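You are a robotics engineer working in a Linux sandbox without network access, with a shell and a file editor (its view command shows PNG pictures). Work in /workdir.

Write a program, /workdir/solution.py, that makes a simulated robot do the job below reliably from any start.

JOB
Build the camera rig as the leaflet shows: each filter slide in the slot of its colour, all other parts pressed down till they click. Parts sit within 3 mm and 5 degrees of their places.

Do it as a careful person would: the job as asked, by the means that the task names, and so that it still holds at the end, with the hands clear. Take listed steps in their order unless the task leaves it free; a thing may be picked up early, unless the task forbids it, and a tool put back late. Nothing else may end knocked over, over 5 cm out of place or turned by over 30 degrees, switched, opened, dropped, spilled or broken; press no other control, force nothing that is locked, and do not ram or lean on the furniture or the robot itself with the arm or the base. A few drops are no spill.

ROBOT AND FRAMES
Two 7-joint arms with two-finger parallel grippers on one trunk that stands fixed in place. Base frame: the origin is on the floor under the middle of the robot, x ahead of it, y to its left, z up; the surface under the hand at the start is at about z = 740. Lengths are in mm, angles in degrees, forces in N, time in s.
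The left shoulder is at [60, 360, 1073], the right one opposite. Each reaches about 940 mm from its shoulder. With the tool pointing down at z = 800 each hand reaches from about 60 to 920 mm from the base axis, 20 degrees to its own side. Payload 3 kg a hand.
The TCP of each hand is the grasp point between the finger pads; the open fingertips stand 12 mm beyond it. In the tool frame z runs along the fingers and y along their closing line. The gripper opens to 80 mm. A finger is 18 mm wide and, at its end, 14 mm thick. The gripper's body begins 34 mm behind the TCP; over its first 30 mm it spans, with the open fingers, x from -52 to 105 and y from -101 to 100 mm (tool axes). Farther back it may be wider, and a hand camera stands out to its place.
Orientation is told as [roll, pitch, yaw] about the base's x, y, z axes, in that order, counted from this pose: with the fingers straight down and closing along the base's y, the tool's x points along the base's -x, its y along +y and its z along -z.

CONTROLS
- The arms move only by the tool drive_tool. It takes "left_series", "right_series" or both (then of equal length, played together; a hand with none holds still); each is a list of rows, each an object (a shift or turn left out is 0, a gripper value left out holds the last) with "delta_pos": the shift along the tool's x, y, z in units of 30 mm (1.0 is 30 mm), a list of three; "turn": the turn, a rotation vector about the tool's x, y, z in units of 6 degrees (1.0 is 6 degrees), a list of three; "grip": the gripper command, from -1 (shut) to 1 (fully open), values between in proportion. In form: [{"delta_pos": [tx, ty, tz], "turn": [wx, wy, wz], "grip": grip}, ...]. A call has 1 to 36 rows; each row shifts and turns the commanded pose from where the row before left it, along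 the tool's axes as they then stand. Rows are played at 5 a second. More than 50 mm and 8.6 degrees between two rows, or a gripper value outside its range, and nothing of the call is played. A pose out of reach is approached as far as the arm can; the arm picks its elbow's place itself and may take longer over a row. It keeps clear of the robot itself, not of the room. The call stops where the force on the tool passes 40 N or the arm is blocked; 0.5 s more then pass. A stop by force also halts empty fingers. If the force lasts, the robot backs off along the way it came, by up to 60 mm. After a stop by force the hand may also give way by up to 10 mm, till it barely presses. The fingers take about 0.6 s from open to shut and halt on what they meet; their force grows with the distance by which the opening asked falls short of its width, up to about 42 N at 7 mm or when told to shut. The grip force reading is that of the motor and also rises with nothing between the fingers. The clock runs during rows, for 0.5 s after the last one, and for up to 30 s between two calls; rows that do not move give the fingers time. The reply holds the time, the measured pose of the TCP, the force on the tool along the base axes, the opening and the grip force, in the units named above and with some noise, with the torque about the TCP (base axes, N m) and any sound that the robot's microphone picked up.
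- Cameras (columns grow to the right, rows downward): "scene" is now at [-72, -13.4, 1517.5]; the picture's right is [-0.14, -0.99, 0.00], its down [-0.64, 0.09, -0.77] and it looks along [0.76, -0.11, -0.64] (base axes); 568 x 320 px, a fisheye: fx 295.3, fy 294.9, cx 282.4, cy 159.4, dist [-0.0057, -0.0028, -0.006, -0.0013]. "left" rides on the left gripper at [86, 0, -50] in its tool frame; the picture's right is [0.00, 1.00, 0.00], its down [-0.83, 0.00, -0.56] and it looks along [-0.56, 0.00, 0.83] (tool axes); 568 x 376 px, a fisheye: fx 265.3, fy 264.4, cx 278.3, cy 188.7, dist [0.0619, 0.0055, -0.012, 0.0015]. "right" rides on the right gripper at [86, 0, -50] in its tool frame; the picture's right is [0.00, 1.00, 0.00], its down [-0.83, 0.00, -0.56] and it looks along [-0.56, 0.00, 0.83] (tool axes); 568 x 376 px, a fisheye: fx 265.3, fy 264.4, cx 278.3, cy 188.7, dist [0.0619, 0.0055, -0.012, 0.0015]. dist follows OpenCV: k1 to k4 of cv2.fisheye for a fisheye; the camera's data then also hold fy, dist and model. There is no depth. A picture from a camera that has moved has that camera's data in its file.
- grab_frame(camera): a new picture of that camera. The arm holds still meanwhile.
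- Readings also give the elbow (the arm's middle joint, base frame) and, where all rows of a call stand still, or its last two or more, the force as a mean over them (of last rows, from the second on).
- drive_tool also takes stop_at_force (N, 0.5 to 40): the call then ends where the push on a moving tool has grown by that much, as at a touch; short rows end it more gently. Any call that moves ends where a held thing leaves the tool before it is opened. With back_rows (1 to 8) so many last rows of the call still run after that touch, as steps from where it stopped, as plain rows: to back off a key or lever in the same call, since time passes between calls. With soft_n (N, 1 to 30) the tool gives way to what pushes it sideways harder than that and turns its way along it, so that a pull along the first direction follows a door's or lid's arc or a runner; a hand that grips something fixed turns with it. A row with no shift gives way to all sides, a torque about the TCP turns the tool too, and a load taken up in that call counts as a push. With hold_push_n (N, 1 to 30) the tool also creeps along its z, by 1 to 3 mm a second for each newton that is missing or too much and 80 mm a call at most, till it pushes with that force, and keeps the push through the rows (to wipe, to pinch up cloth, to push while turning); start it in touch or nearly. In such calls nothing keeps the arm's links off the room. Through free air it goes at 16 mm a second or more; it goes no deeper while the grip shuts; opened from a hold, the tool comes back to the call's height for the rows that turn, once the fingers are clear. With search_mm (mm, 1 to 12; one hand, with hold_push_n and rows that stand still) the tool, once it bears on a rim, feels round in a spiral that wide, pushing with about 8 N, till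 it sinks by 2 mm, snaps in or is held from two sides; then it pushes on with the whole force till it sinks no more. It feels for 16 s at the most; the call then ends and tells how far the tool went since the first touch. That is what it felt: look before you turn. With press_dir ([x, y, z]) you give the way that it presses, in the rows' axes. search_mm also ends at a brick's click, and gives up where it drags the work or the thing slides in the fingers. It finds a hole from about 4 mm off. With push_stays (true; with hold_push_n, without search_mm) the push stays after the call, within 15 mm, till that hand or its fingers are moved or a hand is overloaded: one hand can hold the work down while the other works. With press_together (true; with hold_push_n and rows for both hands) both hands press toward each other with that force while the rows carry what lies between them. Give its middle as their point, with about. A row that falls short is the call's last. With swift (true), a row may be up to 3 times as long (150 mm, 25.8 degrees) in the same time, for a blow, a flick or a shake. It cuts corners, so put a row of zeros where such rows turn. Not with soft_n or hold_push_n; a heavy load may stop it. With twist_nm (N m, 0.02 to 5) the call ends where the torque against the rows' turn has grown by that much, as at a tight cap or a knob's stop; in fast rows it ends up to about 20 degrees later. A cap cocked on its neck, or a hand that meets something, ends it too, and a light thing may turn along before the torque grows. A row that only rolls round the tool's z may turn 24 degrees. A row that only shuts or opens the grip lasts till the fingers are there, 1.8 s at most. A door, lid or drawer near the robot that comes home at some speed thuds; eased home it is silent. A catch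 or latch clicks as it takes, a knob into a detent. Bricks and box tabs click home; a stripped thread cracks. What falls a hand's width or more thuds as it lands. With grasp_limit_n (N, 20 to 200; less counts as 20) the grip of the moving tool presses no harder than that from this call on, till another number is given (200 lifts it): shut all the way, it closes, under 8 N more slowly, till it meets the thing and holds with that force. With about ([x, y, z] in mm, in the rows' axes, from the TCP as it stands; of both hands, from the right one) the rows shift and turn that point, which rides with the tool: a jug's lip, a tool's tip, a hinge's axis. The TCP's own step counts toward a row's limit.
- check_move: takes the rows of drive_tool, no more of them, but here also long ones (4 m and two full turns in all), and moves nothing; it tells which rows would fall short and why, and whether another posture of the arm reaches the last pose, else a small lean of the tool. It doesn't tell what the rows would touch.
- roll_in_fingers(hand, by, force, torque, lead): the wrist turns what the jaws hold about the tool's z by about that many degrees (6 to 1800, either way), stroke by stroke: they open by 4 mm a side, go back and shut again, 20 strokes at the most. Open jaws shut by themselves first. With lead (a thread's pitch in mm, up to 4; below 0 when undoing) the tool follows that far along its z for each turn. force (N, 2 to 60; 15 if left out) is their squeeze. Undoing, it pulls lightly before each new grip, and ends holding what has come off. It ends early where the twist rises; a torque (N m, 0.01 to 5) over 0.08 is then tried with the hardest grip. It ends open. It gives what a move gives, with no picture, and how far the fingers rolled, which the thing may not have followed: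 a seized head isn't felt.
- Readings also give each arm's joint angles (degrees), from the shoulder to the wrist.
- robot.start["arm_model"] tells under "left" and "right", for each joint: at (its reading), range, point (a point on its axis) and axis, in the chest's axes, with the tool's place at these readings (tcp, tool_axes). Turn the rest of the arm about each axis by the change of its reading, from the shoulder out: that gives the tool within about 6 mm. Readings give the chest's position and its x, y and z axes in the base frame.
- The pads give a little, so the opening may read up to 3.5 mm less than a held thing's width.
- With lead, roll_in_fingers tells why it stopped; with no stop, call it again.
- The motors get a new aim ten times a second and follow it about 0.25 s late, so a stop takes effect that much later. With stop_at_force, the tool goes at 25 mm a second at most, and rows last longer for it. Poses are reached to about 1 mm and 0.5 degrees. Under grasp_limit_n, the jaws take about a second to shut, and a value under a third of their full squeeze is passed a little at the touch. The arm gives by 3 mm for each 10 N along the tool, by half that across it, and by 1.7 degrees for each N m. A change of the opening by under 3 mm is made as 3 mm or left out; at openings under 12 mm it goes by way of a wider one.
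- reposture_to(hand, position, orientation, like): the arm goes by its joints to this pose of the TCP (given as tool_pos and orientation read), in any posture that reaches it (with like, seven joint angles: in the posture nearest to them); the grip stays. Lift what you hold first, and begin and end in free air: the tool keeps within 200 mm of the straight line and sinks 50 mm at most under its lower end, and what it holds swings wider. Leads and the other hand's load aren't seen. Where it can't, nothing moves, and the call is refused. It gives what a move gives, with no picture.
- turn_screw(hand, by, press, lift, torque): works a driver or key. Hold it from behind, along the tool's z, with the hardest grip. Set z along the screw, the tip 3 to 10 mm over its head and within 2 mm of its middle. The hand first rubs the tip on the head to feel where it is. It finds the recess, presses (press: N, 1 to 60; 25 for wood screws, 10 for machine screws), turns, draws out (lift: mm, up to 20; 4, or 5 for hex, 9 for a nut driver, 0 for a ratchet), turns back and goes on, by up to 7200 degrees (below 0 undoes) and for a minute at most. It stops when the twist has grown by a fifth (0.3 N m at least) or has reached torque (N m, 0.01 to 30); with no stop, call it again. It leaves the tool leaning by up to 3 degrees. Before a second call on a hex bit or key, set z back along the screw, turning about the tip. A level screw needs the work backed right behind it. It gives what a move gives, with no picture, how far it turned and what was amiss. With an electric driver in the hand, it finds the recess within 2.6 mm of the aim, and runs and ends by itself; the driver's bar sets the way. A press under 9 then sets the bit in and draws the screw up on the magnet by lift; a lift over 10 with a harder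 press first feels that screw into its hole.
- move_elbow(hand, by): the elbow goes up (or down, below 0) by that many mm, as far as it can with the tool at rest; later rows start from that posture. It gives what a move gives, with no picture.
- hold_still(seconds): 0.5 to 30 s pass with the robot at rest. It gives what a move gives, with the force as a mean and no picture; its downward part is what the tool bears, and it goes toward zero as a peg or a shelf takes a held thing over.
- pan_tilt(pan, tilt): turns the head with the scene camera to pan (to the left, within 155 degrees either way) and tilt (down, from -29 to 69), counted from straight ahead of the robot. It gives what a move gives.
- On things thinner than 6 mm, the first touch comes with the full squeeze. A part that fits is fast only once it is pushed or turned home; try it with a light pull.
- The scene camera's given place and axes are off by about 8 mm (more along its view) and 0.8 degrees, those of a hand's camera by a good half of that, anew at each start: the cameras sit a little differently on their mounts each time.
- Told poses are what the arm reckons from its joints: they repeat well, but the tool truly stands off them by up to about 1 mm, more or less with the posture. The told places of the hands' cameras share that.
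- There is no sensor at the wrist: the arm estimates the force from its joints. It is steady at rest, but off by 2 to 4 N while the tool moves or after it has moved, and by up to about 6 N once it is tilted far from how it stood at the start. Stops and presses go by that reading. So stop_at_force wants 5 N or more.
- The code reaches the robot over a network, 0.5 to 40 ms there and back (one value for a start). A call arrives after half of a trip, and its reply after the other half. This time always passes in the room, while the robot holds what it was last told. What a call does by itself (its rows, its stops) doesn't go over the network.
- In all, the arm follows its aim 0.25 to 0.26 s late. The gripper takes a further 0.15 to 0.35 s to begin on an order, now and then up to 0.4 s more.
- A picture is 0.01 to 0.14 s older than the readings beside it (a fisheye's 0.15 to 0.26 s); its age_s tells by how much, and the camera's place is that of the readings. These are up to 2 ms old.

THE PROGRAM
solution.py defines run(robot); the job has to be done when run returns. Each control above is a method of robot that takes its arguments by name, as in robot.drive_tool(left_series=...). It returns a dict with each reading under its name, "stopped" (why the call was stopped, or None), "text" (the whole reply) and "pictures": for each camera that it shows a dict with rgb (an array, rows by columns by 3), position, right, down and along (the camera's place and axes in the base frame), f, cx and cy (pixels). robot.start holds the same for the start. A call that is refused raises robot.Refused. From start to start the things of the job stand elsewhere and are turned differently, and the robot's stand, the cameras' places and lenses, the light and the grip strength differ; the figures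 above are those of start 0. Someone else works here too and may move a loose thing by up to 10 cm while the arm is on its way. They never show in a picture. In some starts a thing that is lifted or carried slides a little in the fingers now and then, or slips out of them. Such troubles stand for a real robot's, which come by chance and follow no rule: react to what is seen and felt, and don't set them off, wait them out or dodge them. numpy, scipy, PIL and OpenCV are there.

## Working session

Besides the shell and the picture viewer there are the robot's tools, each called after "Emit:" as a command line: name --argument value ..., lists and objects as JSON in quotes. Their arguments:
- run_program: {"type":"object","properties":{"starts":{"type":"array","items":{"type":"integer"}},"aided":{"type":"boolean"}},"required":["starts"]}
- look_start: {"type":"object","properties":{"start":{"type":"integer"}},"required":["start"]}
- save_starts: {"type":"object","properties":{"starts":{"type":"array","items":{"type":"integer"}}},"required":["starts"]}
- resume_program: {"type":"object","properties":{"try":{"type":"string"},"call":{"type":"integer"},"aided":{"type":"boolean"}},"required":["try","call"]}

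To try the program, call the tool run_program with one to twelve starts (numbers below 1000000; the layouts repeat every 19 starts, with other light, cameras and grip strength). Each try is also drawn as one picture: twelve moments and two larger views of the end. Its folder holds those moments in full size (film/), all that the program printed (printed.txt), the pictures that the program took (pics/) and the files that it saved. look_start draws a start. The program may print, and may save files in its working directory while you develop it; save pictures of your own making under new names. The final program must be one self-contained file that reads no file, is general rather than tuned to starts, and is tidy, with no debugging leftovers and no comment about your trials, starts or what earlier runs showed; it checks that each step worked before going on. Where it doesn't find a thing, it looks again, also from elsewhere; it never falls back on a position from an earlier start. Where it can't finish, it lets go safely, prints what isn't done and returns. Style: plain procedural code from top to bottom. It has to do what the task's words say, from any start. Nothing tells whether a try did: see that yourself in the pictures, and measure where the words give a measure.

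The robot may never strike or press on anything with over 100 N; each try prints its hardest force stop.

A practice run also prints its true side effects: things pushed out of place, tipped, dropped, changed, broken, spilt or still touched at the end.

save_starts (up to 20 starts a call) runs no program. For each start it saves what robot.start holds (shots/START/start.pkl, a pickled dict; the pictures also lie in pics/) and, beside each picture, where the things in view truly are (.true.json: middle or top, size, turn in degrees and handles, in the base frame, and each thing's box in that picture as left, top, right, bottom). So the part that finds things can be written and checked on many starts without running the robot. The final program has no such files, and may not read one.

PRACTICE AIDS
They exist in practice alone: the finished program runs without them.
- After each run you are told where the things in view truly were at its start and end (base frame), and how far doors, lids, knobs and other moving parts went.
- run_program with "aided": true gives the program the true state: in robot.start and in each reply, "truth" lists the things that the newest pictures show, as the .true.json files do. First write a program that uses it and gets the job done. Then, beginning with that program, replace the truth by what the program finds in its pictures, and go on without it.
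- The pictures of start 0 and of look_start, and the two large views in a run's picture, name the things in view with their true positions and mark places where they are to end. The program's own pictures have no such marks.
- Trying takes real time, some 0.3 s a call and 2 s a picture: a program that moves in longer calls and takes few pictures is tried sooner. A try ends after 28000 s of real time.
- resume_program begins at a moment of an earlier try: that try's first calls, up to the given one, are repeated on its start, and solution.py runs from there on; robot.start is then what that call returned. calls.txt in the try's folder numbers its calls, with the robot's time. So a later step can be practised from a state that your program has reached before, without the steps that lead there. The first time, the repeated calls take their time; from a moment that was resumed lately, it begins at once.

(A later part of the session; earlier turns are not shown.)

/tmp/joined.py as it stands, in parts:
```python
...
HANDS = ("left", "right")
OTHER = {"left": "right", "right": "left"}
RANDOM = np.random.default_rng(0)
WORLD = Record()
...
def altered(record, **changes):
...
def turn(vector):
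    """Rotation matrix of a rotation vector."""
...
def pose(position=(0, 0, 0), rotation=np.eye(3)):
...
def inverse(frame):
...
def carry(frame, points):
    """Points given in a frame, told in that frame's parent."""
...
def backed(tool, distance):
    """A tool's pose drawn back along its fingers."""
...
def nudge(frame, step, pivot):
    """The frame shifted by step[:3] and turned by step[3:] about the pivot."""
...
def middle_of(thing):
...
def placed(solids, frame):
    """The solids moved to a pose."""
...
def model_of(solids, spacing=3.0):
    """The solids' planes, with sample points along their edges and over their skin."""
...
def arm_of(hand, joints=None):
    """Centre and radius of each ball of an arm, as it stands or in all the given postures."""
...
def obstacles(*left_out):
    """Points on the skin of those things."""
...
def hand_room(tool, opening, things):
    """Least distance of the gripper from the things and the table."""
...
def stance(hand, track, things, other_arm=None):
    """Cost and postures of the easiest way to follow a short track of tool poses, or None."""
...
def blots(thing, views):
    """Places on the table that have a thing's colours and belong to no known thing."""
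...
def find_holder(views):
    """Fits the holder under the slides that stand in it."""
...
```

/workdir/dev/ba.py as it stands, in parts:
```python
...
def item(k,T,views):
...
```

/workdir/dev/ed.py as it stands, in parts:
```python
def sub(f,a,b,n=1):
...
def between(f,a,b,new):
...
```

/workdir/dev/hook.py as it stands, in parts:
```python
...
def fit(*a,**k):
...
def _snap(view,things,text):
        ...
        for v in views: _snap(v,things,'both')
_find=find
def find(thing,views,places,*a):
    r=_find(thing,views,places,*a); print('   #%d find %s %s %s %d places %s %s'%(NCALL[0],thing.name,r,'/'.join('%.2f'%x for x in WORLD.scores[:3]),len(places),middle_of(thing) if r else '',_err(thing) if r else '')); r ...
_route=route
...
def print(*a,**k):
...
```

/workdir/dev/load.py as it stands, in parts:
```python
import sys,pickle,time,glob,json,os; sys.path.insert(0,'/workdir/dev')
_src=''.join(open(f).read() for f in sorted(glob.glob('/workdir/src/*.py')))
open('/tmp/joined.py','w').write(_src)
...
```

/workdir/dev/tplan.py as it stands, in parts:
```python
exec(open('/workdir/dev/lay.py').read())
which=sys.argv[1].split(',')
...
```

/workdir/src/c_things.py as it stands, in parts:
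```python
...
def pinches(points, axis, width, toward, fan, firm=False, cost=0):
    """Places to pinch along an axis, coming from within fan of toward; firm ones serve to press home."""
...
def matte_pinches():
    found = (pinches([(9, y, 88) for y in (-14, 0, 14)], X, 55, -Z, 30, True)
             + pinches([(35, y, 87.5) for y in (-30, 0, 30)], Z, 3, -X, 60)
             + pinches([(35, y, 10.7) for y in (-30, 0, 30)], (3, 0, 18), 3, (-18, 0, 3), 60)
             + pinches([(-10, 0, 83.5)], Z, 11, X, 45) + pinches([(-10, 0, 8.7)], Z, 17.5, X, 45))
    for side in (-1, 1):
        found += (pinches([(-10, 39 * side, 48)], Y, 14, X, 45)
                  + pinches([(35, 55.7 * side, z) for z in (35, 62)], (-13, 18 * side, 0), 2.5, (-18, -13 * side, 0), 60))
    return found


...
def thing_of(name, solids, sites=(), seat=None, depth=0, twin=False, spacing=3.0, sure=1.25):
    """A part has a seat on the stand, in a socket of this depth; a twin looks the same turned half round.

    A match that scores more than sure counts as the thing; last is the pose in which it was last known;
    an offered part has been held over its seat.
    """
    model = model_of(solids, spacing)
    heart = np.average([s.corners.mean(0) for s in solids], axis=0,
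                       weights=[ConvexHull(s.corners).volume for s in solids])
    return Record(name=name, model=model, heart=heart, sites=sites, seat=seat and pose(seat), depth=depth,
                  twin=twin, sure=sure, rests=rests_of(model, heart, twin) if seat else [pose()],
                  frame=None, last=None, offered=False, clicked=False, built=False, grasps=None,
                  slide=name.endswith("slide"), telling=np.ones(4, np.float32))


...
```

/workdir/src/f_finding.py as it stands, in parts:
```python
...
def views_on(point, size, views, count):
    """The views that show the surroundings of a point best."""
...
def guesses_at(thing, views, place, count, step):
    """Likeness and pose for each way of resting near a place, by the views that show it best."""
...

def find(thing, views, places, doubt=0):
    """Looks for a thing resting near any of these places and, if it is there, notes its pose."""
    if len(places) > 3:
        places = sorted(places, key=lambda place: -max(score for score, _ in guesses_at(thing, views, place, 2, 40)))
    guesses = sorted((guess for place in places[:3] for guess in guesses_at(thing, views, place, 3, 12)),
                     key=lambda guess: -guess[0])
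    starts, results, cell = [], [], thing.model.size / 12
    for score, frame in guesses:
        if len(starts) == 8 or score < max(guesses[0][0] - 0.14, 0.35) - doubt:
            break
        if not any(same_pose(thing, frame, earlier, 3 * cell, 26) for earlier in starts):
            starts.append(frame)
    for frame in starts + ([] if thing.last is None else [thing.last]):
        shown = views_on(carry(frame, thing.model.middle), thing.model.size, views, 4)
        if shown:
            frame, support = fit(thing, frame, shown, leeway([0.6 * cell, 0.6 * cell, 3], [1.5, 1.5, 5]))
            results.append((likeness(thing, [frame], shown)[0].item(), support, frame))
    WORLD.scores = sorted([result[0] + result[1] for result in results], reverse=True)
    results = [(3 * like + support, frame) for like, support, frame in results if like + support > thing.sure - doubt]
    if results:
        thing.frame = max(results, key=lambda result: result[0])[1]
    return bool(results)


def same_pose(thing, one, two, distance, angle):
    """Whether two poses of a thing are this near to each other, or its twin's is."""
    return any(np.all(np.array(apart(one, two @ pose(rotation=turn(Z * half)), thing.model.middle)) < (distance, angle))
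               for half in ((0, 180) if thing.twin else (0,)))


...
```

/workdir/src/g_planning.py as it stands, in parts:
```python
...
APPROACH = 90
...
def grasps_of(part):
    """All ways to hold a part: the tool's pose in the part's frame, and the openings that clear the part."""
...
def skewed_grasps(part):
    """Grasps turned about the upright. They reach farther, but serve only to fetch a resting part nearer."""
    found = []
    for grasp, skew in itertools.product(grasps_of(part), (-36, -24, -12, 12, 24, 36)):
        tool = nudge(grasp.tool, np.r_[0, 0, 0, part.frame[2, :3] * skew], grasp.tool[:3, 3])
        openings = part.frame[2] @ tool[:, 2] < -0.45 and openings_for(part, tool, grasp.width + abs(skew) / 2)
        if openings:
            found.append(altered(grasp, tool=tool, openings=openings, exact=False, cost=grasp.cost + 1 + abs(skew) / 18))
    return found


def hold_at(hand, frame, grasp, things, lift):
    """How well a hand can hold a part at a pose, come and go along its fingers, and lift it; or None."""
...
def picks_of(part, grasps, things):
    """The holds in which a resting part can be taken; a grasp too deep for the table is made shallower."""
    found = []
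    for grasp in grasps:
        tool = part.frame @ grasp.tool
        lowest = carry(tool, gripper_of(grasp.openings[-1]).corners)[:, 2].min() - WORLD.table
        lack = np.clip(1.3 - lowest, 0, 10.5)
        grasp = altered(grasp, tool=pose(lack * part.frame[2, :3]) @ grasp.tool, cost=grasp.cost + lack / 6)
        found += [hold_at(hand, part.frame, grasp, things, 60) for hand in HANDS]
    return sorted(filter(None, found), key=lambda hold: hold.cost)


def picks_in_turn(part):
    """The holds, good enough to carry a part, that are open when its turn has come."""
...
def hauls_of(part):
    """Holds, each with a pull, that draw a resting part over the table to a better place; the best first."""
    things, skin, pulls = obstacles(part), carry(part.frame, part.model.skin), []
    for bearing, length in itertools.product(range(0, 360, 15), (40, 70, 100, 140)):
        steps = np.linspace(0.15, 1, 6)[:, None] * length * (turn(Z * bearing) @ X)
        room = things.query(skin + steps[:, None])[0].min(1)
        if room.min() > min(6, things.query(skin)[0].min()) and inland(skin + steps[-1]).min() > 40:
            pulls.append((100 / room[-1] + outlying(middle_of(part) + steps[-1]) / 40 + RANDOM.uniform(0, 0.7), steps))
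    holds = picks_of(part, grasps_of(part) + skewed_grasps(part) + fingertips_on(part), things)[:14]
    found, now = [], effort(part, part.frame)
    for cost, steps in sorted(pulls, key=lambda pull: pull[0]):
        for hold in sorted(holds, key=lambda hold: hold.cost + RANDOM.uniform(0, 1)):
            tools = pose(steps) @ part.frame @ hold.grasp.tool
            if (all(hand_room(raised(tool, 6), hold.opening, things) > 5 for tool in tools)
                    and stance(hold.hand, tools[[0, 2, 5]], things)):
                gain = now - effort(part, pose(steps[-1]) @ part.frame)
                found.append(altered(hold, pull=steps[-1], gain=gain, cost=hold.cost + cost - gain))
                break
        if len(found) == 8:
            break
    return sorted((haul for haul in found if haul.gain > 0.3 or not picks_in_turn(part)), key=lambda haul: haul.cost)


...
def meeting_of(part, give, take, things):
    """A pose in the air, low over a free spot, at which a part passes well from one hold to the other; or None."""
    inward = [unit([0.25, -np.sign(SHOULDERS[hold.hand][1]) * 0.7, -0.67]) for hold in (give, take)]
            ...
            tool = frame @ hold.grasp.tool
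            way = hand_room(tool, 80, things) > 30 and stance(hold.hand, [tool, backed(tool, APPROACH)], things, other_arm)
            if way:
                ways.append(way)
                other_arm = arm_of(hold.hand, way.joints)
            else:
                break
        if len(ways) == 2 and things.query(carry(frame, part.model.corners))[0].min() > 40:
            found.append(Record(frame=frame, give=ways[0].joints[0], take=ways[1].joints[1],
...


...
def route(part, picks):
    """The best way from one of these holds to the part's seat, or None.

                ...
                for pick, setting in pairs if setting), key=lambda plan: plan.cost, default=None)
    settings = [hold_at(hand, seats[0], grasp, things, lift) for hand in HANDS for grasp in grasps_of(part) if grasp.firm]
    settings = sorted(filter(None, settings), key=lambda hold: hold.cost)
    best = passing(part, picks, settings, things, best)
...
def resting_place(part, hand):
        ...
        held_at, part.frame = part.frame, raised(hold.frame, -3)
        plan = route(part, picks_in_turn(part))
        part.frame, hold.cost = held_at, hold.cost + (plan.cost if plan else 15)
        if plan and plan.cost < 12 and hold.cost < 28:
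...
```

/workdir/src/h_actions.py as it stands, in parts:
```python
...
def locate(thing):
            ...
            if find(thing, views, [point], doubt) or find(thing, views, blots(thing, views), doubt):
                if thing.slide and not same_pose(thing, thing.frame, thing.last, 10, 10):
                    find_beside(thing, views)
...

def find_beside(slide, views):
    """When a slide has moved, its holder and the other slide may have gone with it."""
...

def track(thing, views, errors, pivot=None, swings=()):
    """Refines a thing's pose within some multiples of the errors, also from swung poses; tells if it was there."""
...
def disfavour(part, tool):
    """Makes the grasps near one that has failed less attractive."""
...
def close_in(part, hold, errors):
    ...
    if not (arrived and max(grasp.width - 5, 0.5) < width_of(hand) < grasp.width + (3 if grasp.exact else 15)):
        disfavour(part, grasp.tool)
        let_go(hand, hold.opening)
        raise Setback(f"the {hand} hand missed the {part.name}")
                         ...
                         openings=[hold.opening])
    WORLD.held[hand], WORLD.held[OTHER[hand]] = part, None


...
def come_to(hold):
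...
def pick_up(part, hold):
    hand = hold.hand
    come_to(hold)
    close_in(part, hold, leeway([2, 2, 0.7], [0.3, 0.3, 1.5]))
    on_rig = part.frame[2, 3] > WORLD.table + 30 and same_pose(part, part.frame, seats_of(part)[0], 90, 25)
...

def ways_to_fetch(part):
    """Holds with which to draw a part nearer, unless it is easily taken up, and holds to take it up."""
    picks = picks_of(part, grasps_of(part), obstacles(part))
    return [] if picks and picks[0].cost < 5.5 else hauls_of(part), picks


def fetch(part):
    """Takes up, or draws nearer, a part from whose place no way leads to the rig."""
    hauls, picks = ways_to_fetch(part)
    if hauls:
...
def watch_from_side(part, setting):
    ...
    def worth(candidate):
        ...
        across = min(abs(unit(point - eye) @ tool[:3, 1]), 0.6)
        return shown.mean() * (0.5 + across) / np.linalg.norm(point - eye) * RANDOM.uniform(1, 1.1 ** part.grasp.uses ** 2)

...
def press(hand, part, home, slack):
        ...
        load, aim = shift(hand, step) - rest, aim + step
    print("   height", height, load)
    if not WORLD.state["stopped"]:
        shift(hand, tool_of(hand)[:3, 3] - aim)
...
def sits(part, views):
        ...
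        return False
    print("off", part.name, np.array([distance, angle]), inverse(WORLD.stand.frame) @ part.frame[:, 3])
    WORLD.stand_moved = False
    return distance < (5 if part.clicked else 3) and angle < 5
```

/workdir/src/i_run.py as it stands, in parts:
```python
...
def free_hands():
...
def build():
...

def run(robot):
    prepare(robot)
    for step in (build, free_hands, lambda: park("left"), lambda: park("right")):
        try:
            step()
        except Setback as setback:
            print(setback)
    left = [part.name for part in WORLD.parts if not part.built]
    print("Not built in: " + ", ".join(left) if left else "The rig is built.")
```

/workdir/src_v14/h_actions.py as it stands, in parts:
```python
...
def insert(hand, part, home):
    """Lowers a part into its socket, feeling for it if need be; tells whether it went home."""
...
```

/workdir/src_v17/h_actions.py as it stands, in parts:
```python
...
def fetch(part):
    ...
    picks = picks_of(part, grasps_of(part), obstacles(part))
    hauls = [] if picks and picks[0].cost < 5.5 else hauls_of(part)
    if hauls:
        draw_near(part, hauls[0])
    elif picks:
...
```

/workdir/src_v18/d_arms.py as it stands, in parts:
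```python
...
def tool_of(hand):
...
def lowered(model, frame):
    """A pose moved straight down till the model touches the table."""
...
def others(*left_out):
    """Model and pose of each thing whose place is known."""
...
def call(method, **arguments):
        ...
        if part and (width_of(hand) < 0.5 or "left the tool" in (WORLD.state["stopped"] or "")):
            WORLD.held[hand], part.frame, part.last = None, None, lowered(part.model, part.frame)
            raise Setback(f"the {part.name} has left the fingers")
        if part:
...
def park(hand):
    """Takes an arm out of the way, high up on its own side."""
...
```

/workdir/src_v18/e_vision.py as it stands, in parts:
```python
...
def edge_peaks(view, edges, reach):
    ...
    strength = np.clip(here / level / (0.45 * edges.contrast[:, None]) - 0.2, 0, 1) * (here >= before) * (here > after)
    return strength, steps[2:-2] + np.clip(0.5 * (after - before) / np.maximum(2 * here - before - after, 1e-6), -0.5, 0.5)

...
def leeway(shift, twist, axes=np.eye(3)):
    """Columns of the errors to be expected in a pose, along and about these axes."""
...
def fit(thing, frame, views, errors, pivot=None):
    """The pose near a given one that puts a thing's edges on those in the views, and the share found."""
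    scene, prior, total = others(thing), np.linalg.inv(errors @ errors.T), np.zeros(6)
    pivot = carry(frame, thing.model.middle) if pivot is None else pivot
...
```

```bash
cd /workdir && cat > /tmp/e14.py <<'E'
import sys; sys.path.insert(0,'/workdir/dev')
from ed import *
sub('g_planning.py','np.clip(1.3 - lowest, 0, 10.5)','np.clip(1.4 - lowest, 0, 12)')
sub('g_planning.py','''    return sorted((haul for haul in found if haul.gain > 0.3 or not picks_in_turn(part)), key=lambda haul: haul.cost)''','''    return sorted(found, key=lambda haul: haul.cost)''')
sub('h_actions.py','''    return [] if picks and picks[0].cost < 5.5 else hauls_of(part), picks
''','''    hauls = [] if picks and picks[0].cost < 5.5 else hauls_of(part)
    return [haul for haul in hauls if haul.gain > 0.7 or not picks], picks
''')
between('f_finding.py','def find(','def same_pose(','''def propped(thing, frame):
    """Poses near a resting one in which a thing leans on another."""
    twists = [lean * turn(Z * bearing) @ X for lean in (12, 26) for bearing in range(0, 360, 60)]
    return [lowered(thing.model, nudge(frame, np.r_[0, 0, 0, twist], carry(frame, thing.model.middle)))
            for twist in twists]


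def find(thing, views, places, doubt=0):
    """Looks for a thing resting near any of these places and, if it is there, notes its pose."""
    if len(places) > 3:
        places = sorted(places, key=lambda place: -max(score for score, _ in guesses_at(thing, views, place, 2, 40)))
    guesses = sorted((guess for place in places[:3] for guess in guesses_at(thing, views, place, 3, 12)),
                     key=lambda guess: -guess[0])
    starts, results, cell = [], [], thing.model.size / 12
    for score, frame in guesses:
        if len(starts) == 8 or score < max(guesses[0][0] - 0.14, 0.35) - doubt:
            break
        if not any(same_pose(thing, frame, earlier, 3 * cell, 26) for earlier in starts):
            starts.append(frame)
    trials = [(frame, 1.5) for frame in starts + [thing.last] if frame is not None]
    if thing.fallen:
        trials += [(frame, 6) for start in starts[:2] for frame in propped(thing, start)]
    for frame, tilt in trials:
        shown = views_on(carry(frame, thing.model.middle), thing.model.size, views, 4)
        frame, support = fit(thing, frame, shown, leeway([0.6 * cell, 0.6 * cell, 3], [tilt, tilt, 5]))
        like = likeness(thing, [frame], shown)[0].item() if shown else 0
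        if like + support > thing.sure - doubt:
            results.append((3 * like + support - tilt / 50, frame))
    if results:
        thing.frame = max(results, key=lambda result: result[0])[1]
    return bool(results)


''')
sub('e_vision.py','''    scene, prior, total = others(thing),''','''    if not views:
        return frame, 0.0
    scene, prior, total = others(thing),''')
sub('c_things.py','''frame=None, last=None, offered=False, clicked=False, built=False, grasps=None,
                  slide''','''frame=None, last=None, fallen=False, offered=False, clicked=False, built=False, grasps=None,
                  slide''')
sub('c_things.py','''    an offered part has been held over its seat.''','''    a fallen part has once left the fingers, an offered one has been taken to the rig.''')
sub('d_arms.py','''            WORLD.held[hand], part.frame, part.last = None, None, lowered(part.model, part.frame)
''','''            WORLD.held[hand], part.last = None, lowered(part.model, part.frame)
            part.frame, part.fallen = None, True
''')
sub('h_actions.py','''    print("   height", height, load)
''','')
sub('h_actions.py','''    print("off", part.name, np.array([distance, angle]), inverse(WORLD.stand.frame) @ part.frame[:, 3])
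''','')
between('i_run.py','def run(',None,'''def run(robot):
    prepare(robot)
    try:
        build()
    except Setback as setback:
        print(setback)
    free_hands()
    for hand in HANDS:
        try:
            park(hand)
        except Setback as setback:
            print(setback)
    left = [part.name for part in WORLD.parts if not part.built]
    print("Not built in: " + ", ".join(left) if left else "The rig is built.")
''')
# hook
sub('../dev/hook.py','''_find=find
def find(thing,views,places,*a):
    r=_find(thing,views,places,*a); print(''','''_likeness=likeness; LK=[]
def likeness(thing,frames,*a):
    r=_likeness(thing,frames,*a)
    if len(a)==1: LK.append(r[0].item()+LAST[-1][1])
    return r
_press=press
def press(hand,part,home,slack):
    r=_press(hand,part,home,slack); print('   press',part.name,r,'height %.1f'%(tool_of(hand)[2,3]-home[2,3])); return r
_sits=sits
def sits(part,views):
    r=_sits(part,views); print('off',part.name,r,inverse(WORLD.stand.frame)@part.frame[:,3]); return r
_find=find
def find(thing,views,places,*a):
    LK.clear(); r=_find(thing,views,places,*a); WORLD.scores=sorted(LK,reverse=True)
    if r and thing.fallen:
        for v in views[-2:]: _snap(v,[thing],'fallen '+thing.name)
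    print(''')
E
python3 /tmp/e14.py; cat > dev/res1.py <<'E'


_prepare=prepare
def prepare(robot):
    _prepare(robot)
    WORLD.state=robot.hold_still(seconds=0.5)
    for q in WORLD.parts[:2]:
        WORLD.stand.model = model_of(WORLD.stand.model.solids + placed(q.model.solids, q.seat), 4); q.built=True
    for q in WORLD.parts: q.fallen=True
    WORLD.stand.sure=0.85
    WORLD.holder.frame=pose([612,-469,740],turn(Z*-83))
    del WORLD.parts[5:]
E
sh dev/mk.sh dev/res1.py; awk 'length>120 {print FILENAME": "FNR}' src/*.py
```

```text
src/c_things.py: 104
src/e_vision.py: 146
src/g_planning.py: 41
src/g_planning.py: 168
src/g_planning.py: 210
src/h_actions.py: 235
```

```bash
cd /workdir && grep -n "def true_frame" -A14 dev/common.py
```

```text
16:def true_frame(t,T):
17-    tr=T[NAMES[t.name]]; n=t.name
18-    R={'camera':turn(X*90),'battery':turn(Y*90),'matte box':turn(-Y*90) if tr['tilt']>45 else np.eye(3),'handle':turn(-Y*5)@turn(X*90),'monitor':turn(X*94)}.get(n,np.eye(3))
19-    if n=='leaflet': return pose([*tr['centre'][:2],740],turn(Z*tr['yaw']))
20-    return pose(tr['centre'],turn(Z*tr['yaw'])@R)@pose(-t.model.middle)
```

Emit:
resume_program --try "018_start38" --call 850 --aided true

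```text
start 38: the program ran to its end; ended at 2794 s after 1105 calls; force stops 0; side effects: none; picture: runs/021_start38/film.png
truly, at the start (base frame, mm): camera table stand middle [554.0, 2.0, 764.0], turned 3.0 degrees; orange filter slide middle [615.0, -493.0, 794.0], turned -83.0 degrees; blue filter slide middle [610.0, -445.0, 794.0], turned -83.0 degrees; box camera middle [470.0, 250.0, 768.0], turned 168.0 degrees; block battery middle [689.0, 312.0, 758.0], turned -146.0 degrees; matte box middle [828.0, -399.0, 767.0], turned 79.0 degrees; carrying handle middle [781.0, -116.0, 756.0], turned 106.0 degrees; field monitor middle [679.0, -268.0, 751.0], turned 161.0 degrees; slotted holder middle [613.0, -469.0, 750.0], turned -83.0 degrees
truly, at the end (base frame, mm): camera table stand middle [554.0, 2.0, 764.0], turned 3.0 degrees; orange filter slide middle [639.0, -199.0, 789.0], turned -28.0 degrees; blue filter slide middle [675.0, 8.0, 836.0], turned -178.0 degrees; box camera middle [569.0, 3.0, 821.0], turned 2.0 degrees; block battery middle [453.0, -2.0, 810.0], turned -177.0 degrees; matte box middle [674.0, 8.0, 820.0], turned 3.0 degrees; carrying handle middle [774.0, -49.0, 756.0], turned 118.0 degrees; field monitor middle [705.0, -250.0, 751.0], turned -179.0 degrees; slotted holder middle [612.0, -469.0, 750.0], turned -83.0 degrees
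truly, parts that move: light switch rocker turns from -7 (shut) to 7 (open) degrees: 7 at the start, 7 to 7 on the way, 7 at the end
off matte box True [112.1   0.2  35.4   1. ]
off blue slide True [123.4   0.3  47.9   1. ]
the orange slide has left the fingers; trying again
the right hand missed the orange slide; trying again
the right hand missed the orange slide; trying again
the right hand missed the orange slide; trying again
the right hand missed the orange slide; trying again
the right hand missed the orange slide; trying again
the right hand missed the orange slide; trying again
the right hand missed the orange slide; trying again
the right hand missed the orange slide; trying again
the right hand missed the orange slide; trying again
the right hand missed the orange slide; trying again
the right hand missed the orange slide; trying again
the right hand missed the orange slide; trying again
the right hand missed the orange slide; trying again
the right hand missed the orange slide; trying again
the right hand missed the orange slide; trying again
the right hand missed the orange slide; trying again
the right hand missed the orange slide; trying again
the right hand missed the orange slide; trying again
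the right hand missed the orange slide; trying again
the right hand missed the orange slide; trying again
the right hand missed the orange slide; trying again
the right hand missed the orange slide; trying again
the orange slide cannot be made out in the fingers; trying again
Not built in: orange slide
clock 2794.1 calls 1104 cpu 277.477049128
```

```bash
cd /workdir; grep -n "MOVED\|>>\|LOST\|trying\|route\|find " runs/021_start38/log.txt | cut -c1-200 | head -90; ls runs/021_start38
```

```text
1:   #32 find stand True 1.13/0.99 24 places [549.4   6.5 802.3] err [-4.9  4.1  3. ] tilt 0
2:   #32 find leaflet True 1.22 18 places [890.4 -64.2 780.2] err [-71.6 -25.2 -92.8] tilt 0
5:   #58 find blue slide True 1.44/1.44/1.43 3 places [748.7  67.6 748.9] err [-0.3 -0.4 -1.1] tilt 97
6:   #58 find orange slide True 1.29/1.26/1.26 6 places [ 598.6 -408.9  752.3] err [-0.4 -0.9 -2.7] tilt 90
7:   #58 find matte box True 1.34/1.34/1.34 9 places [ 746.1 -384.   765.5] err [ 0.1 -1.  -1.5] tilt 90
11:   #182 t1406 >> locate blue slide
12:   #193 find blue slide True 1.49/1.49/1.49 1 places [749.1  67.7 749.6] err [ 0.1 -0.3 -0.4] tilt 97
13:   #193 t1424 >> fetch blue slide
14:   #193 t1424 >> draw_near blue slide
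23:   #207 t1455 >> locate blue slide
25:   #211 MOVED blue filter slide [749.0, 68.0, 750.0] 168.0 97 -> [733.0, 141.0, 743.0] 32.0 90
26:   #216 find blue slide True 1.59/1.56/1.56 1 places [733.1 141.4 742.7] err [ 0.1  0.4 -0.3] tilt 90
27:   #216 find orange slide False  1 places  
28:   #216 t1466 >> locate matte box
29:   #226 find matte box True 1.32/1.31/1.31 1 places [ 746.1 -383.2  765.9] err [ 0.1 -0.2 -1.1] tilt 90
30:   route matte box 61 cost 10.8 right [35.  0. 11.] o25 c1.6 -> left [ 9. 14. 88.] o77 c3.0 tilt 15
31:   #226 t1484 >> pick_up matte box
38:   route matte box 1 cost 9.5 right [35.  0. 12.] o25 c0.0 -> left [ 9. 14. 88.] o77 c3.3 tilt 0
39:   #237 t1505 >> hand_over matte box
48:   route matte box 1 cost 3.2 left [ 8. 15. 88.] o77 c0.0 -> left [ 8. 15. 88.] o77 c3.2 tilt 1
49:   #258 t1540 >> set_in matte box
76:   #292 t1584 >> locate blue slide
77:   #303 find blue slide True 1.59/1.59/1.59 1 places [733.  141.2 742.4] err [-0.   0.2 -0.6] tilt 90
78:   route blue slide 1 cost 21.2 left [11. -0. 88.] o38 c6.3 -> right [  0. -36.  12.] o28 c9.4 tilt 120
79:   #303 t1599 >> pick_up blue slide
86:   route blue slide 1 cost 14.8 left [10. -0. 88.] o38 c0.0 -> right [  0. -36.  12.] o28 c9.3 tilt 120
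87:   #314 t1616 >> hand_over blue slide
96:   route blue slide 1 cost 8.1 right [  1. -36.  12.] o28 c0.0 -> left [ 0.  0. 94.] o49 c2.8 tilt 0
97:   #334 t1644 >> hand_over blue slide
106:   route blue slide 1 cost 2.9 left [-0. -0. 93.] o49 c0.0 -> left [-0. -0. 93.] o49 c2.9 tilt 0
107:   #354 t1671 >> set_in blue slide
147:   #400 t1724 >> locate orange slide
148:   #413 find orange slide True 1.28/1.28/1.28 1 places [ 598.1 -408.1  754.5] err [-0.9 -0.1 -0.5] tilt 90
149:   route orange slide 0 NONE
150:   #413 t1745 >> fetch orange slide
151:   #413 t1745 >> draw_near orange slide
160:   #424 t1771 >> locate orange slide
162:   #429 MOVED orange filter slide [599.0, -408.0, 755.0] -83.0 90 -> [575.0, -309.0, 743.0] 7.0 90
163:   #434 find orange slide True 1.36/1.35/1.35 1 places [ 574.7 -308.7  742. ] err [-0.3  0.3 -1. ] tilt 90
164:   route orange slide 2 cost 20.9 right [11.  0. 88.] o38 c5.8 -> left [  0. -36.  12.] o28 c9.6 tilt 120
165:   #434 t1784 >> pick_up orange slide
172:   route orange slide 1 cost 14.9 right [12.  1. 88.] o38 c0.0 -> left [ 0. 36. 12.] o28 c9.4 tilt 120
173:   #447 t1803 >> hand_over orange slide
174:   #448 t1806 LOST in reposture_to [array([ 428. ,  467.6, 1120.8]), array([ 593.7, -279. ,  882.8])] []
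175:the orange slide has left the fingers; trying again
176:   #448 t1806 >> locate orange slide
178:   #458 find orange slide True 1.24/1.24/1.24 1 places [ 610.1 -239.3  753. ] err [ 1.1  0.7 -2. ] tilt 76
179:   #468 find orange slide True 1.26/1.26/1.25 1 places [ 609.5 -239.6  753.2] err [ 0.5  0.4 -1.8] tilt 76
180:   route orange slide 15 cost 8.2 right [ 0.  0. 94.] o49 c2.7 -> right [ 0.  0. 94.] o49 c5.5 tilt 60
181:   #468 t1834 >> pick_up orange slide
188:the right hand missed the orange slide; trying again
189:   #480 t1852 >> locate orange slide
191:   #491 find orange slide True 1.26/1.26/1.26 1 places [ 608.9 -239.8  753.6] err [-0.1  0.2 -0.4] tilt 76
192:   route orange slide 15 cost 11.0 right [ 4. -0. 95.] o49 c5.5 -> right [ 4. -0. 95.] o38 c5.5 tilt 45
193:   #491 t1868 >> pick_up orange slide
200:the right hand missed the orange slide; trying again
201:   #503 t1887 >> locate orange slide
203:   #516 find orange slide True 1.28/1.28/1.28 1 places [ 608.1 -239.9  753.9] err [ 0.1  0.1 -0.1] tilt 76
204:   route orange slide 15 cost 11.2 right [ 0.  0. 94.] o49 c4.2 -> right [ 0.  0. 94.] o49 c7.0 tilt 60
205:   #516 t1905 >> pick_up orange slide
212:the right hand missed the orange slide; trying again
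213:   #528 t1923 >> locate orange slide
215:   #540 find orange slide True 1.27/1.27/1.27 1 places [ 608.1 -239.3  753.7] err [ 0.1 -0.3 -0.3] tilt 76
216:   route orange slide 15 cost 13.6 right [ 3. -0. 95.] o49 c6.8 -> right [ 3. -0. 95.] o38 c6.7 tilt 45
217:   #540 t1940 >> pick_up orange slide
224:the right hand missed the orange slide; trying again
225:   #552 t1958 >> locate orange slide
227:   #565 find orange slide True 1.25/1.25/1.25 1 places [ 607.9 -238.2  753.3] err [-0.1 -0.2 -0.7] tilt 76
228:   route orange slide 14 cost 14.2 right [ 0.  0. 94.] o49 c5.7 -> right [ 0.  0. 94.] o49 c8.5 tilt 60
229:   #565 t1976 >> pick_up orange slide
236:the right hand missed the orange slide; trying again
237:   #577 t1995 >> locate orange slide
239:   #589 find orange slide True 1.26/1.26/1.26 1 places [ 608.5 -237.8  753.3] err [ 0.5  0.2 -0.7] tilt 76
240:   route orange slide 12 cost 17.1 right [ 0.  0. 88.] o49 c2.0 -> left [  0. -36.  12.] o28 c9.6 tilt 135
241:   #589 t2012 >> pick_up orange slide
248:the right hand missed the orange slide; trying again
249:   #601 t2031 >> locate orange slide
251:   #612 find orange slide True 1.27/1.27/1.27 1 places [ 608.5 -237.3  753.2] err [ 0.5 -0.3 -0.8] tilt 76
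252:   route orange slide 12 cost 17.4 right [ 0.  0. 88.] o49 c2.1 -> left [  0. -36.  12.] o28 c9.5 tilt 120
253:   #612 t2046 >> pick_up orange slide
260:the right hand missed the orange slide; trying again
261:   #623 t2063 >> locate orange slide
263:   #633 find orange slide True 1.27/1.27/1.27 1 places [ 608.4 -236.8  752.9] err [ 0.4  0.2 -1.1] tilt 77
264:   route orange slide 12 cost 18.6 right [ 0.  0. 88.] o49 c3.6 -> left [  0. -36.  12.] o28 c9.6 tilt 135
265:   #633 t2076 >> pick_up orange slide
272:the right hand missed the orange slide; trying again
273:   #645 t2095 >> locate orange slide
275:   #657 find orange slide True 1.25/1.25/1.25 1 places [ 607.9 -236.3  753.2] err [-0.1 -0.3 -0.8] tilt 77
276:   route orange slide 12 cost 18.9 right [ 0.  0. 88.] o49 c3.5 -> left [  0. -36.  12.] o28 c9.5 tilt 120
277:   #657 t2112 >> pick_up orange slide
calls.txt
film
film.png
log.txt
pics
printed.txt
sheet0.jpg
sheet1.jpg
sheet10.jpg
sheet11.jpg
sheet12.jpg
sheet2.jpg
sheet3.jpg
sheet4.jpg
sheet5.jpg
sheet6.jpg
sheet7.jpg
sheet8.jpg
sheet9.jpg
solution.py
```

```bash
cd /workdir && sed -n '176,215p' runs/021_start38/log.txt | cut -c1-260; grep -n "#47[0-9]\|#48[0-9]" runs/021_start38/log.txt | head -3; python3 - <<'E'
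import cv2
for k in (4,5):
    im=cv2.imread(f'/workdir/runs/021_start38/sheet{k}.jpg'); print(im.shape)
E
```

```text
   #448 t1806 >> locate orange slide
   #451 t1811 right drive_tool {} grip pos [ 553.5 -284.6  906.3] F [ 2.4 -0.9 -1.9] T [23. 28. -2.] w 79.9 g 0 | 
   #458 find orange slide True 1.24/1.24/1.24 1 places [ 610.1 -239.3  753. ] err [ 1.1  0.7 -2. ] tilt 76
   #468 find orange slide True 1.26/1.26/1.25 1 places [ 609.5 -239.6  753.2] err [ 0.5  0.4 -1.8] tilt 76
   route orange slide 15 cost 8.2 right [ 0.  0. 94.] o49 c2.7 -> right [ 0.  0. 94.] o49 c5.5 tilt 60
   #468 t1834 >> pick_up orange slide
   #471 t1842 right drive_tool {} grip pos [ 663.5 -284.6  849.2] F [0.1 0.  0.3] T [13. -1. 20.] w 48.9 g 0 | 
   #473 track r orange slide 0.46/0.48 W110 d [-1.5  0.   0.2] [-0.1 -0.1 -0.2] err [-1.   0.4 -1.6] tilt 76
   #475 track r orange slide 0.54/0.54 W115 d [-0.2  0.2  0.2] [-0.2 -0.1  0.1] err [-1.2  0.6 -1.3] tilt 76
   #476 t1847 right drive_tool {'stop_at_force': 10}  pos [ 644.4 -268.4  771.9] F [ 1.3 -1.1  1.1] T [39. 11. 18.] w 48.6 g 0 | stopped in row 8 (right hand): the force on the tool changed by as much as was asked
   #477 t1848 right drive_tool {'stop_at_force': 10}  pos [ 644.3 -268.2  772. ] F [2.2 0.2 0.2] T [49. 18. 11.] w 48.9 g 0 | stopped in row 2 (right hand): the force on the tool changed by as much as was asked
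   #478 t1850 right drive_tool {} grip pos [ 644.1 -268.7  771.8] F [2.5 1.5 2.1] T [53. 13. 13.] w 48.9 g 0 | 
the right hand missed the orange slide; trying again
   #480 t1852 >> locate orange slide
   #485 t1862 right drive_tool {} grip pos [ 581.5 -225.1  917.1] F [ 1.  -0.4 -0.1] T [22. 13.  4.] w 79.9 g 0 | 
   #491 find orange slide True 1.26/1.26/1.26 1 places [ 608.9 -239.8  753.6] err [-0.1  0.2 -0.4] tilt 76
   route orange slide 15 cost 11.0 right [ 4. -0. 95.] o49 c5.5 -> right [ 4. -0. 95.] o38 c5.5 tilt 45
   #491 t1868 >> pick_up orange slide
   #494 t1876 right drive_tool {} grip pos [ 679.8 -297.   844. ] F [ 1.1 -0.4 -0.6] T [37.  7. 18.] w 48.9 g 0 | 
   #496 track r orange slide 0.47/0.51 W99 d [-0.9  0.3  0. ] [-0.4 -0.1 -0.3] err [-1.   0.6 -0.4] tilt 76
   #498 track r orange slide 0.40/0.41 W84 d [-0.3 -0.3  0.1] [-0.2 -0.2 -0.1] err [-1.3  0.3 -0.3] tilt 76
   #499 t1882 right drive_tool {'stop_at_force': 10}  pos [ 643.5 -267.7  772.8] F [ 2.   0.6 -0.6] T [33. -1. 17.] w 48.9 g 0 | stopped in row 9 (right hand): the force on the tool changed by as much as was asked
   #500 t1883 right drive_tool {'stop_at_force': 10}  pos [ 642.9 -267.6  772.6] F [ 1.4 -1.2  0.8] T [39.  6.  8.] w 48.6 g 0 | stopped in row 1 (right hand): the force on the tool changed by as much as was asked
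   #501 t1884 right drive_tool {} grip pos [ 643.  -267.5  772.8] F [ 0.9 -1.2 -0.3] T [45.  5.  3.] w 48.9 g 0 | 
the right hand missed the orange slide; trying again
   #503 t1887 >> locate orange slide
   #509 t1897 right drive_tool {} grip pos [ 583.2 -222.   916.8] F [ 1.9 -0.7 -1.2] T [46. 23. 13.] w 79.9 g 0 | 
   #516 find orange slide True 1.28/1.28/1.28 1 places [ 608.1 -239.9  753.9] err [ 0.1  0.1 -0.1] tilt 76
   route orange slide 15 cost 11.2 right [ 0.  0. 94.] o49 c4.2 -> right [ 0.  0. 94.] o49 c7.0 tilt 60
   #516 t1905 >> pick_up orange slide
   #519 t1913 right drive_tool {} grip pos [ 662.8 -283.3  850.2] F [ 2.   0.6 -2.6] T [14. 36. 25.] w 48.9 g 0 | 
   #521 track r orange slide 0.49/0.49 W110 d [-0.4 -0.1 -0.2] [-0.1 -0.  -0. ] err [-0.3  0.1 -0.2] tilt 76
   #523 track r orange slide 0.54/0.53 W115 d [-0.8  0.   0.2] [-0.  -0.1  0.1] err [-1.1  0.1  0. ] tilt 76
   #524 t1918 right drive_tool {'stop_at_force': 10}  pos [ 642.5 -268.3  772.2] F [ 1.5 -1.2 -0.3] T [31. 19. 16.] w 48.9 g 0 | stopped in row 9 (right hand): the force on the tool changed by as much as was asked
   #525 t1919 right drive_tool {'stop_at_force': 10}  pos [ 643.  -268.3  772. ] F [ 0.8 -0.3  0.9] T [17. -1. 24.] w 48.9 g 0 | stopped in row 2 (right hand): the force on the tool changed by as much as was asked
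   #526 t1920 right drive_tool {} grip pos [ 642.9 -268.1  772. ] F [ 1.  -0.5  1.3] T [17.  0. 22.] w 48.9 g 0 | 
the right hand missed the orange slide; trying again
   #528 t1923 >> locate orange slide
   #533 t1932 right drive_tool {} grip pos [ 583.1 -222.   917.9] F [ 1.7 -0.2 -0.6] T [21. 42.  8.] w 79.9 g 0 | 
   #540 find orange slide True 1.27/1.27/1.27 1 places [ 608.1 -239.3  753.7] err [ 0.1 -0.3 -0.3] tilt 76
182:   #471 t1842 right drive_tool {} grip pos [ 663.5 -284.6  849.2] F [0.1 0.  0.3] T [13. -1. 20.] w 48.9 g 0 | 
183:   #473 track r orange slide 0.46/0.48 W110 d [-1.5  0.   0.2] [-0.1 -0.1 -0.2] err [-1.   0.4 -1.6] tilt 76
184:   #475 track r orange slide 0.54/0.54 W115 d [-0.2  0.2  0.2] [-0.2 -0.1  0.1] err [-1.2  0.6 -1.3] tilt 76
(1504, 1704, 3)
(1504, 1704, 3)
```

View /workdir/runs/021_start38/sheet5.jpg

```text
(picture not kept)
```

```bash
cd /workdir && cat > /tmp/e15.py <<'E'
import sys; sys.path.insert(0,'/workdir/dev')
from ed import *
between('h_actions.py','def find_beside(','def track(','''def find_beside(part, views):
    """Looks anew for the loose things beside a part that has moved, as they may have moved with it."""
    ends = [middle_of(part), carry(part.last, part.model.middle)]
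    beside = [thing for thing in WORLD.parts + [WORLD.holder] if thing is not part and thing.frame is not None
              and np.linalg.norm(middle_of(thing) - ends, axis=1).min() < 130]
    for thing in beside:
        thing.last, thing.frame = thing.frame, None
    for thing in beside:
        if thing is WORLD.holder:
            find_holder(views)
        if thing.frame is None:
            find(thing, views, blots(thing, views) if thing.slide else [carry(thing.last, thing.model.middle)])
        if thing.frame is None and not (thing.slide and part.slide):
            thing.frame = thing.last


''')
sub('h_actions.py','if thing.slide and not same_pose(thing, thing.frame, thing.last, 10, 10):','if thing is not WORLD.stand and not same_pose(thing, thing.frame, thing.last, 10, 10):')
sub('h_actions.py','''        disfavour(part, grasp.tool)
        let_go''','''        part.misses += 1
        disfavour(part, grasp.tool)
        let_go''')
sub('h_actions.py','''    WORLD.held[hand], WORLD.held[OTHER[hand]] = part, None
''','''    WORLD.held[hand], WORLD.held[OTHER[hand]], part.misses = part, None, 0
''')
sub('h_actions.py','''    hand = hold.hand
    come_to(hold)
    if hold.opening:''','''    hand, part.misses = hold.hand, 0
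    come_to(hold)
    if hold.opening:''')
between('h_actions.py','def ways_to_fetch(','def fetch(','''def ways_to_fetch(part):
    """Holds with which to draw a part to a better place, unless it is easily taken up, and holds to take it up."""
    picks = picks_of(part, grasps_of(part), obstacles(part))
    stuck = not picks or part.misses > 1
    hauls = hauls_of(part) if stuck or picks[0].cost > 5.5 else []
    return [haul for haul in hauls if stuck or haul.gain > 0.7], picks


''')
sub('i_run.py','''        plan = route(part, picks_in_turn(part))
        if plan:''','''        plan = part.misses < 2 and route(part, picks_in_turn(part))
        if plan:''')
sub('c_things.py','''frame=None, last=None, fallen=False, offered=False, clicked=False, built=False, grasps=None,
                  slide=name.endswith("slide"), telling''','''frame=None, last=None, fallen=False, offered=False, clicked=False, built=False, misses=0,
                  grasps=None, slide=name.endswith("slide"), telling''')
# long lines
sub('c_things.py','''                  + pinches([(35, 55.7 * side, z) for z in (35, 62)], (-13, 18 * side, 0), 2.5, (-18, -13 * side, 0), 60))''','''                  + pinches([(35, 55.7 * side, z) for z in (35, 62)], (-13, 18 * side, 0), 2.5,
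                            (-18, -13 * side, 0), 60))''')
sub('e_vision.py','''    return strength, steps[2:-2] + np.clip(0.5 * (after - before) / np.maximum(2 * here - before - after, 1e-6), -0.5, 0.5)''','''    fraction = 0.5 * (after - before) / np.maximum(2 * here - before - after, 1e-6)
    return strength, steps[2:-2] + np.clip(fraction, -0.5, 0.5)''')
sub('g_planning.py','''            found.append(altered(grasp, tool=tool, openings=openings, exact=False, cost=grasp.cost + 1 + abs(skew) / 18))''','''            found.append(altered(grasp, tool=tool, openings=openings, exact=False,
                                 cost=grasp.cost + 1 + abs(skew) / 18))''')
sub('g_planning.py','''            way = hand_room(tool, 80, things) > 30 and stance(hold.hand, [tool, backed(tool, APPROACH)], things, other_arm)
            if way:
                ways.append(way)
                other_arm = arm_of(hold.hand, way.joints)
            else:
                break
''','''            way = stance(hold.hand, [tool, backed(tool, APPROACH)], things, other_arm)
            if not way or hand_room(tool, 80, things) < 30:
                break
            ways.append(way)
            other_arm = arm_of(hold.hand, way.joints)
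''')
sub('g_planning.py','''    settings = [hold_at(hand, seats[0], grasp, things, lift) for hand in HANDS for grasp in grasps_of(part) if grasp.firm]''','''    settings = [hold_at(hand, seats[0], grasp, things, lift)
                for hand in HANDS for grasp in grasps_of(part) if grasp.firm]''')
sub('h_actions.py','''        return shown.mean() * (0.5 + across) / np.linalg.norm(point - eye) * RANDOM.uniform(1, 1.1 ** part.grasp.uses ** 2)''','''        chance = RANDOM.uniform(1, 1.1 ** part.grasp.uses ** 2)
        return chance * shown.mean() * (0.5 + across) / np.linalg.norm(point - eye)''')
import glob
for k,f in enumerate(sorted(glob.glob('/workdir/src/*.py'))):
    s=open(f).read().strip('\n')+'\n'
    open(f,'w').write(('\n\n' if k else '')+s)
E
python3 /tmp/e15.py; awk 'length>120 {print FILENAME": "FNR}' src/*.py; sh dev/mk.sh; cat src/*.py > /tmp/j.py; python3 -m pyflakes /tmp/j.py 2>&1 | head; python3 -m pycodestyle --max-line-length=120 /tmp/j.py 2>&1 | head; rm -rf src_v22; cp -r src src_v22
```

```text
python3.13: No module named pyflakes
python3.13: No module named pycodestyle
```

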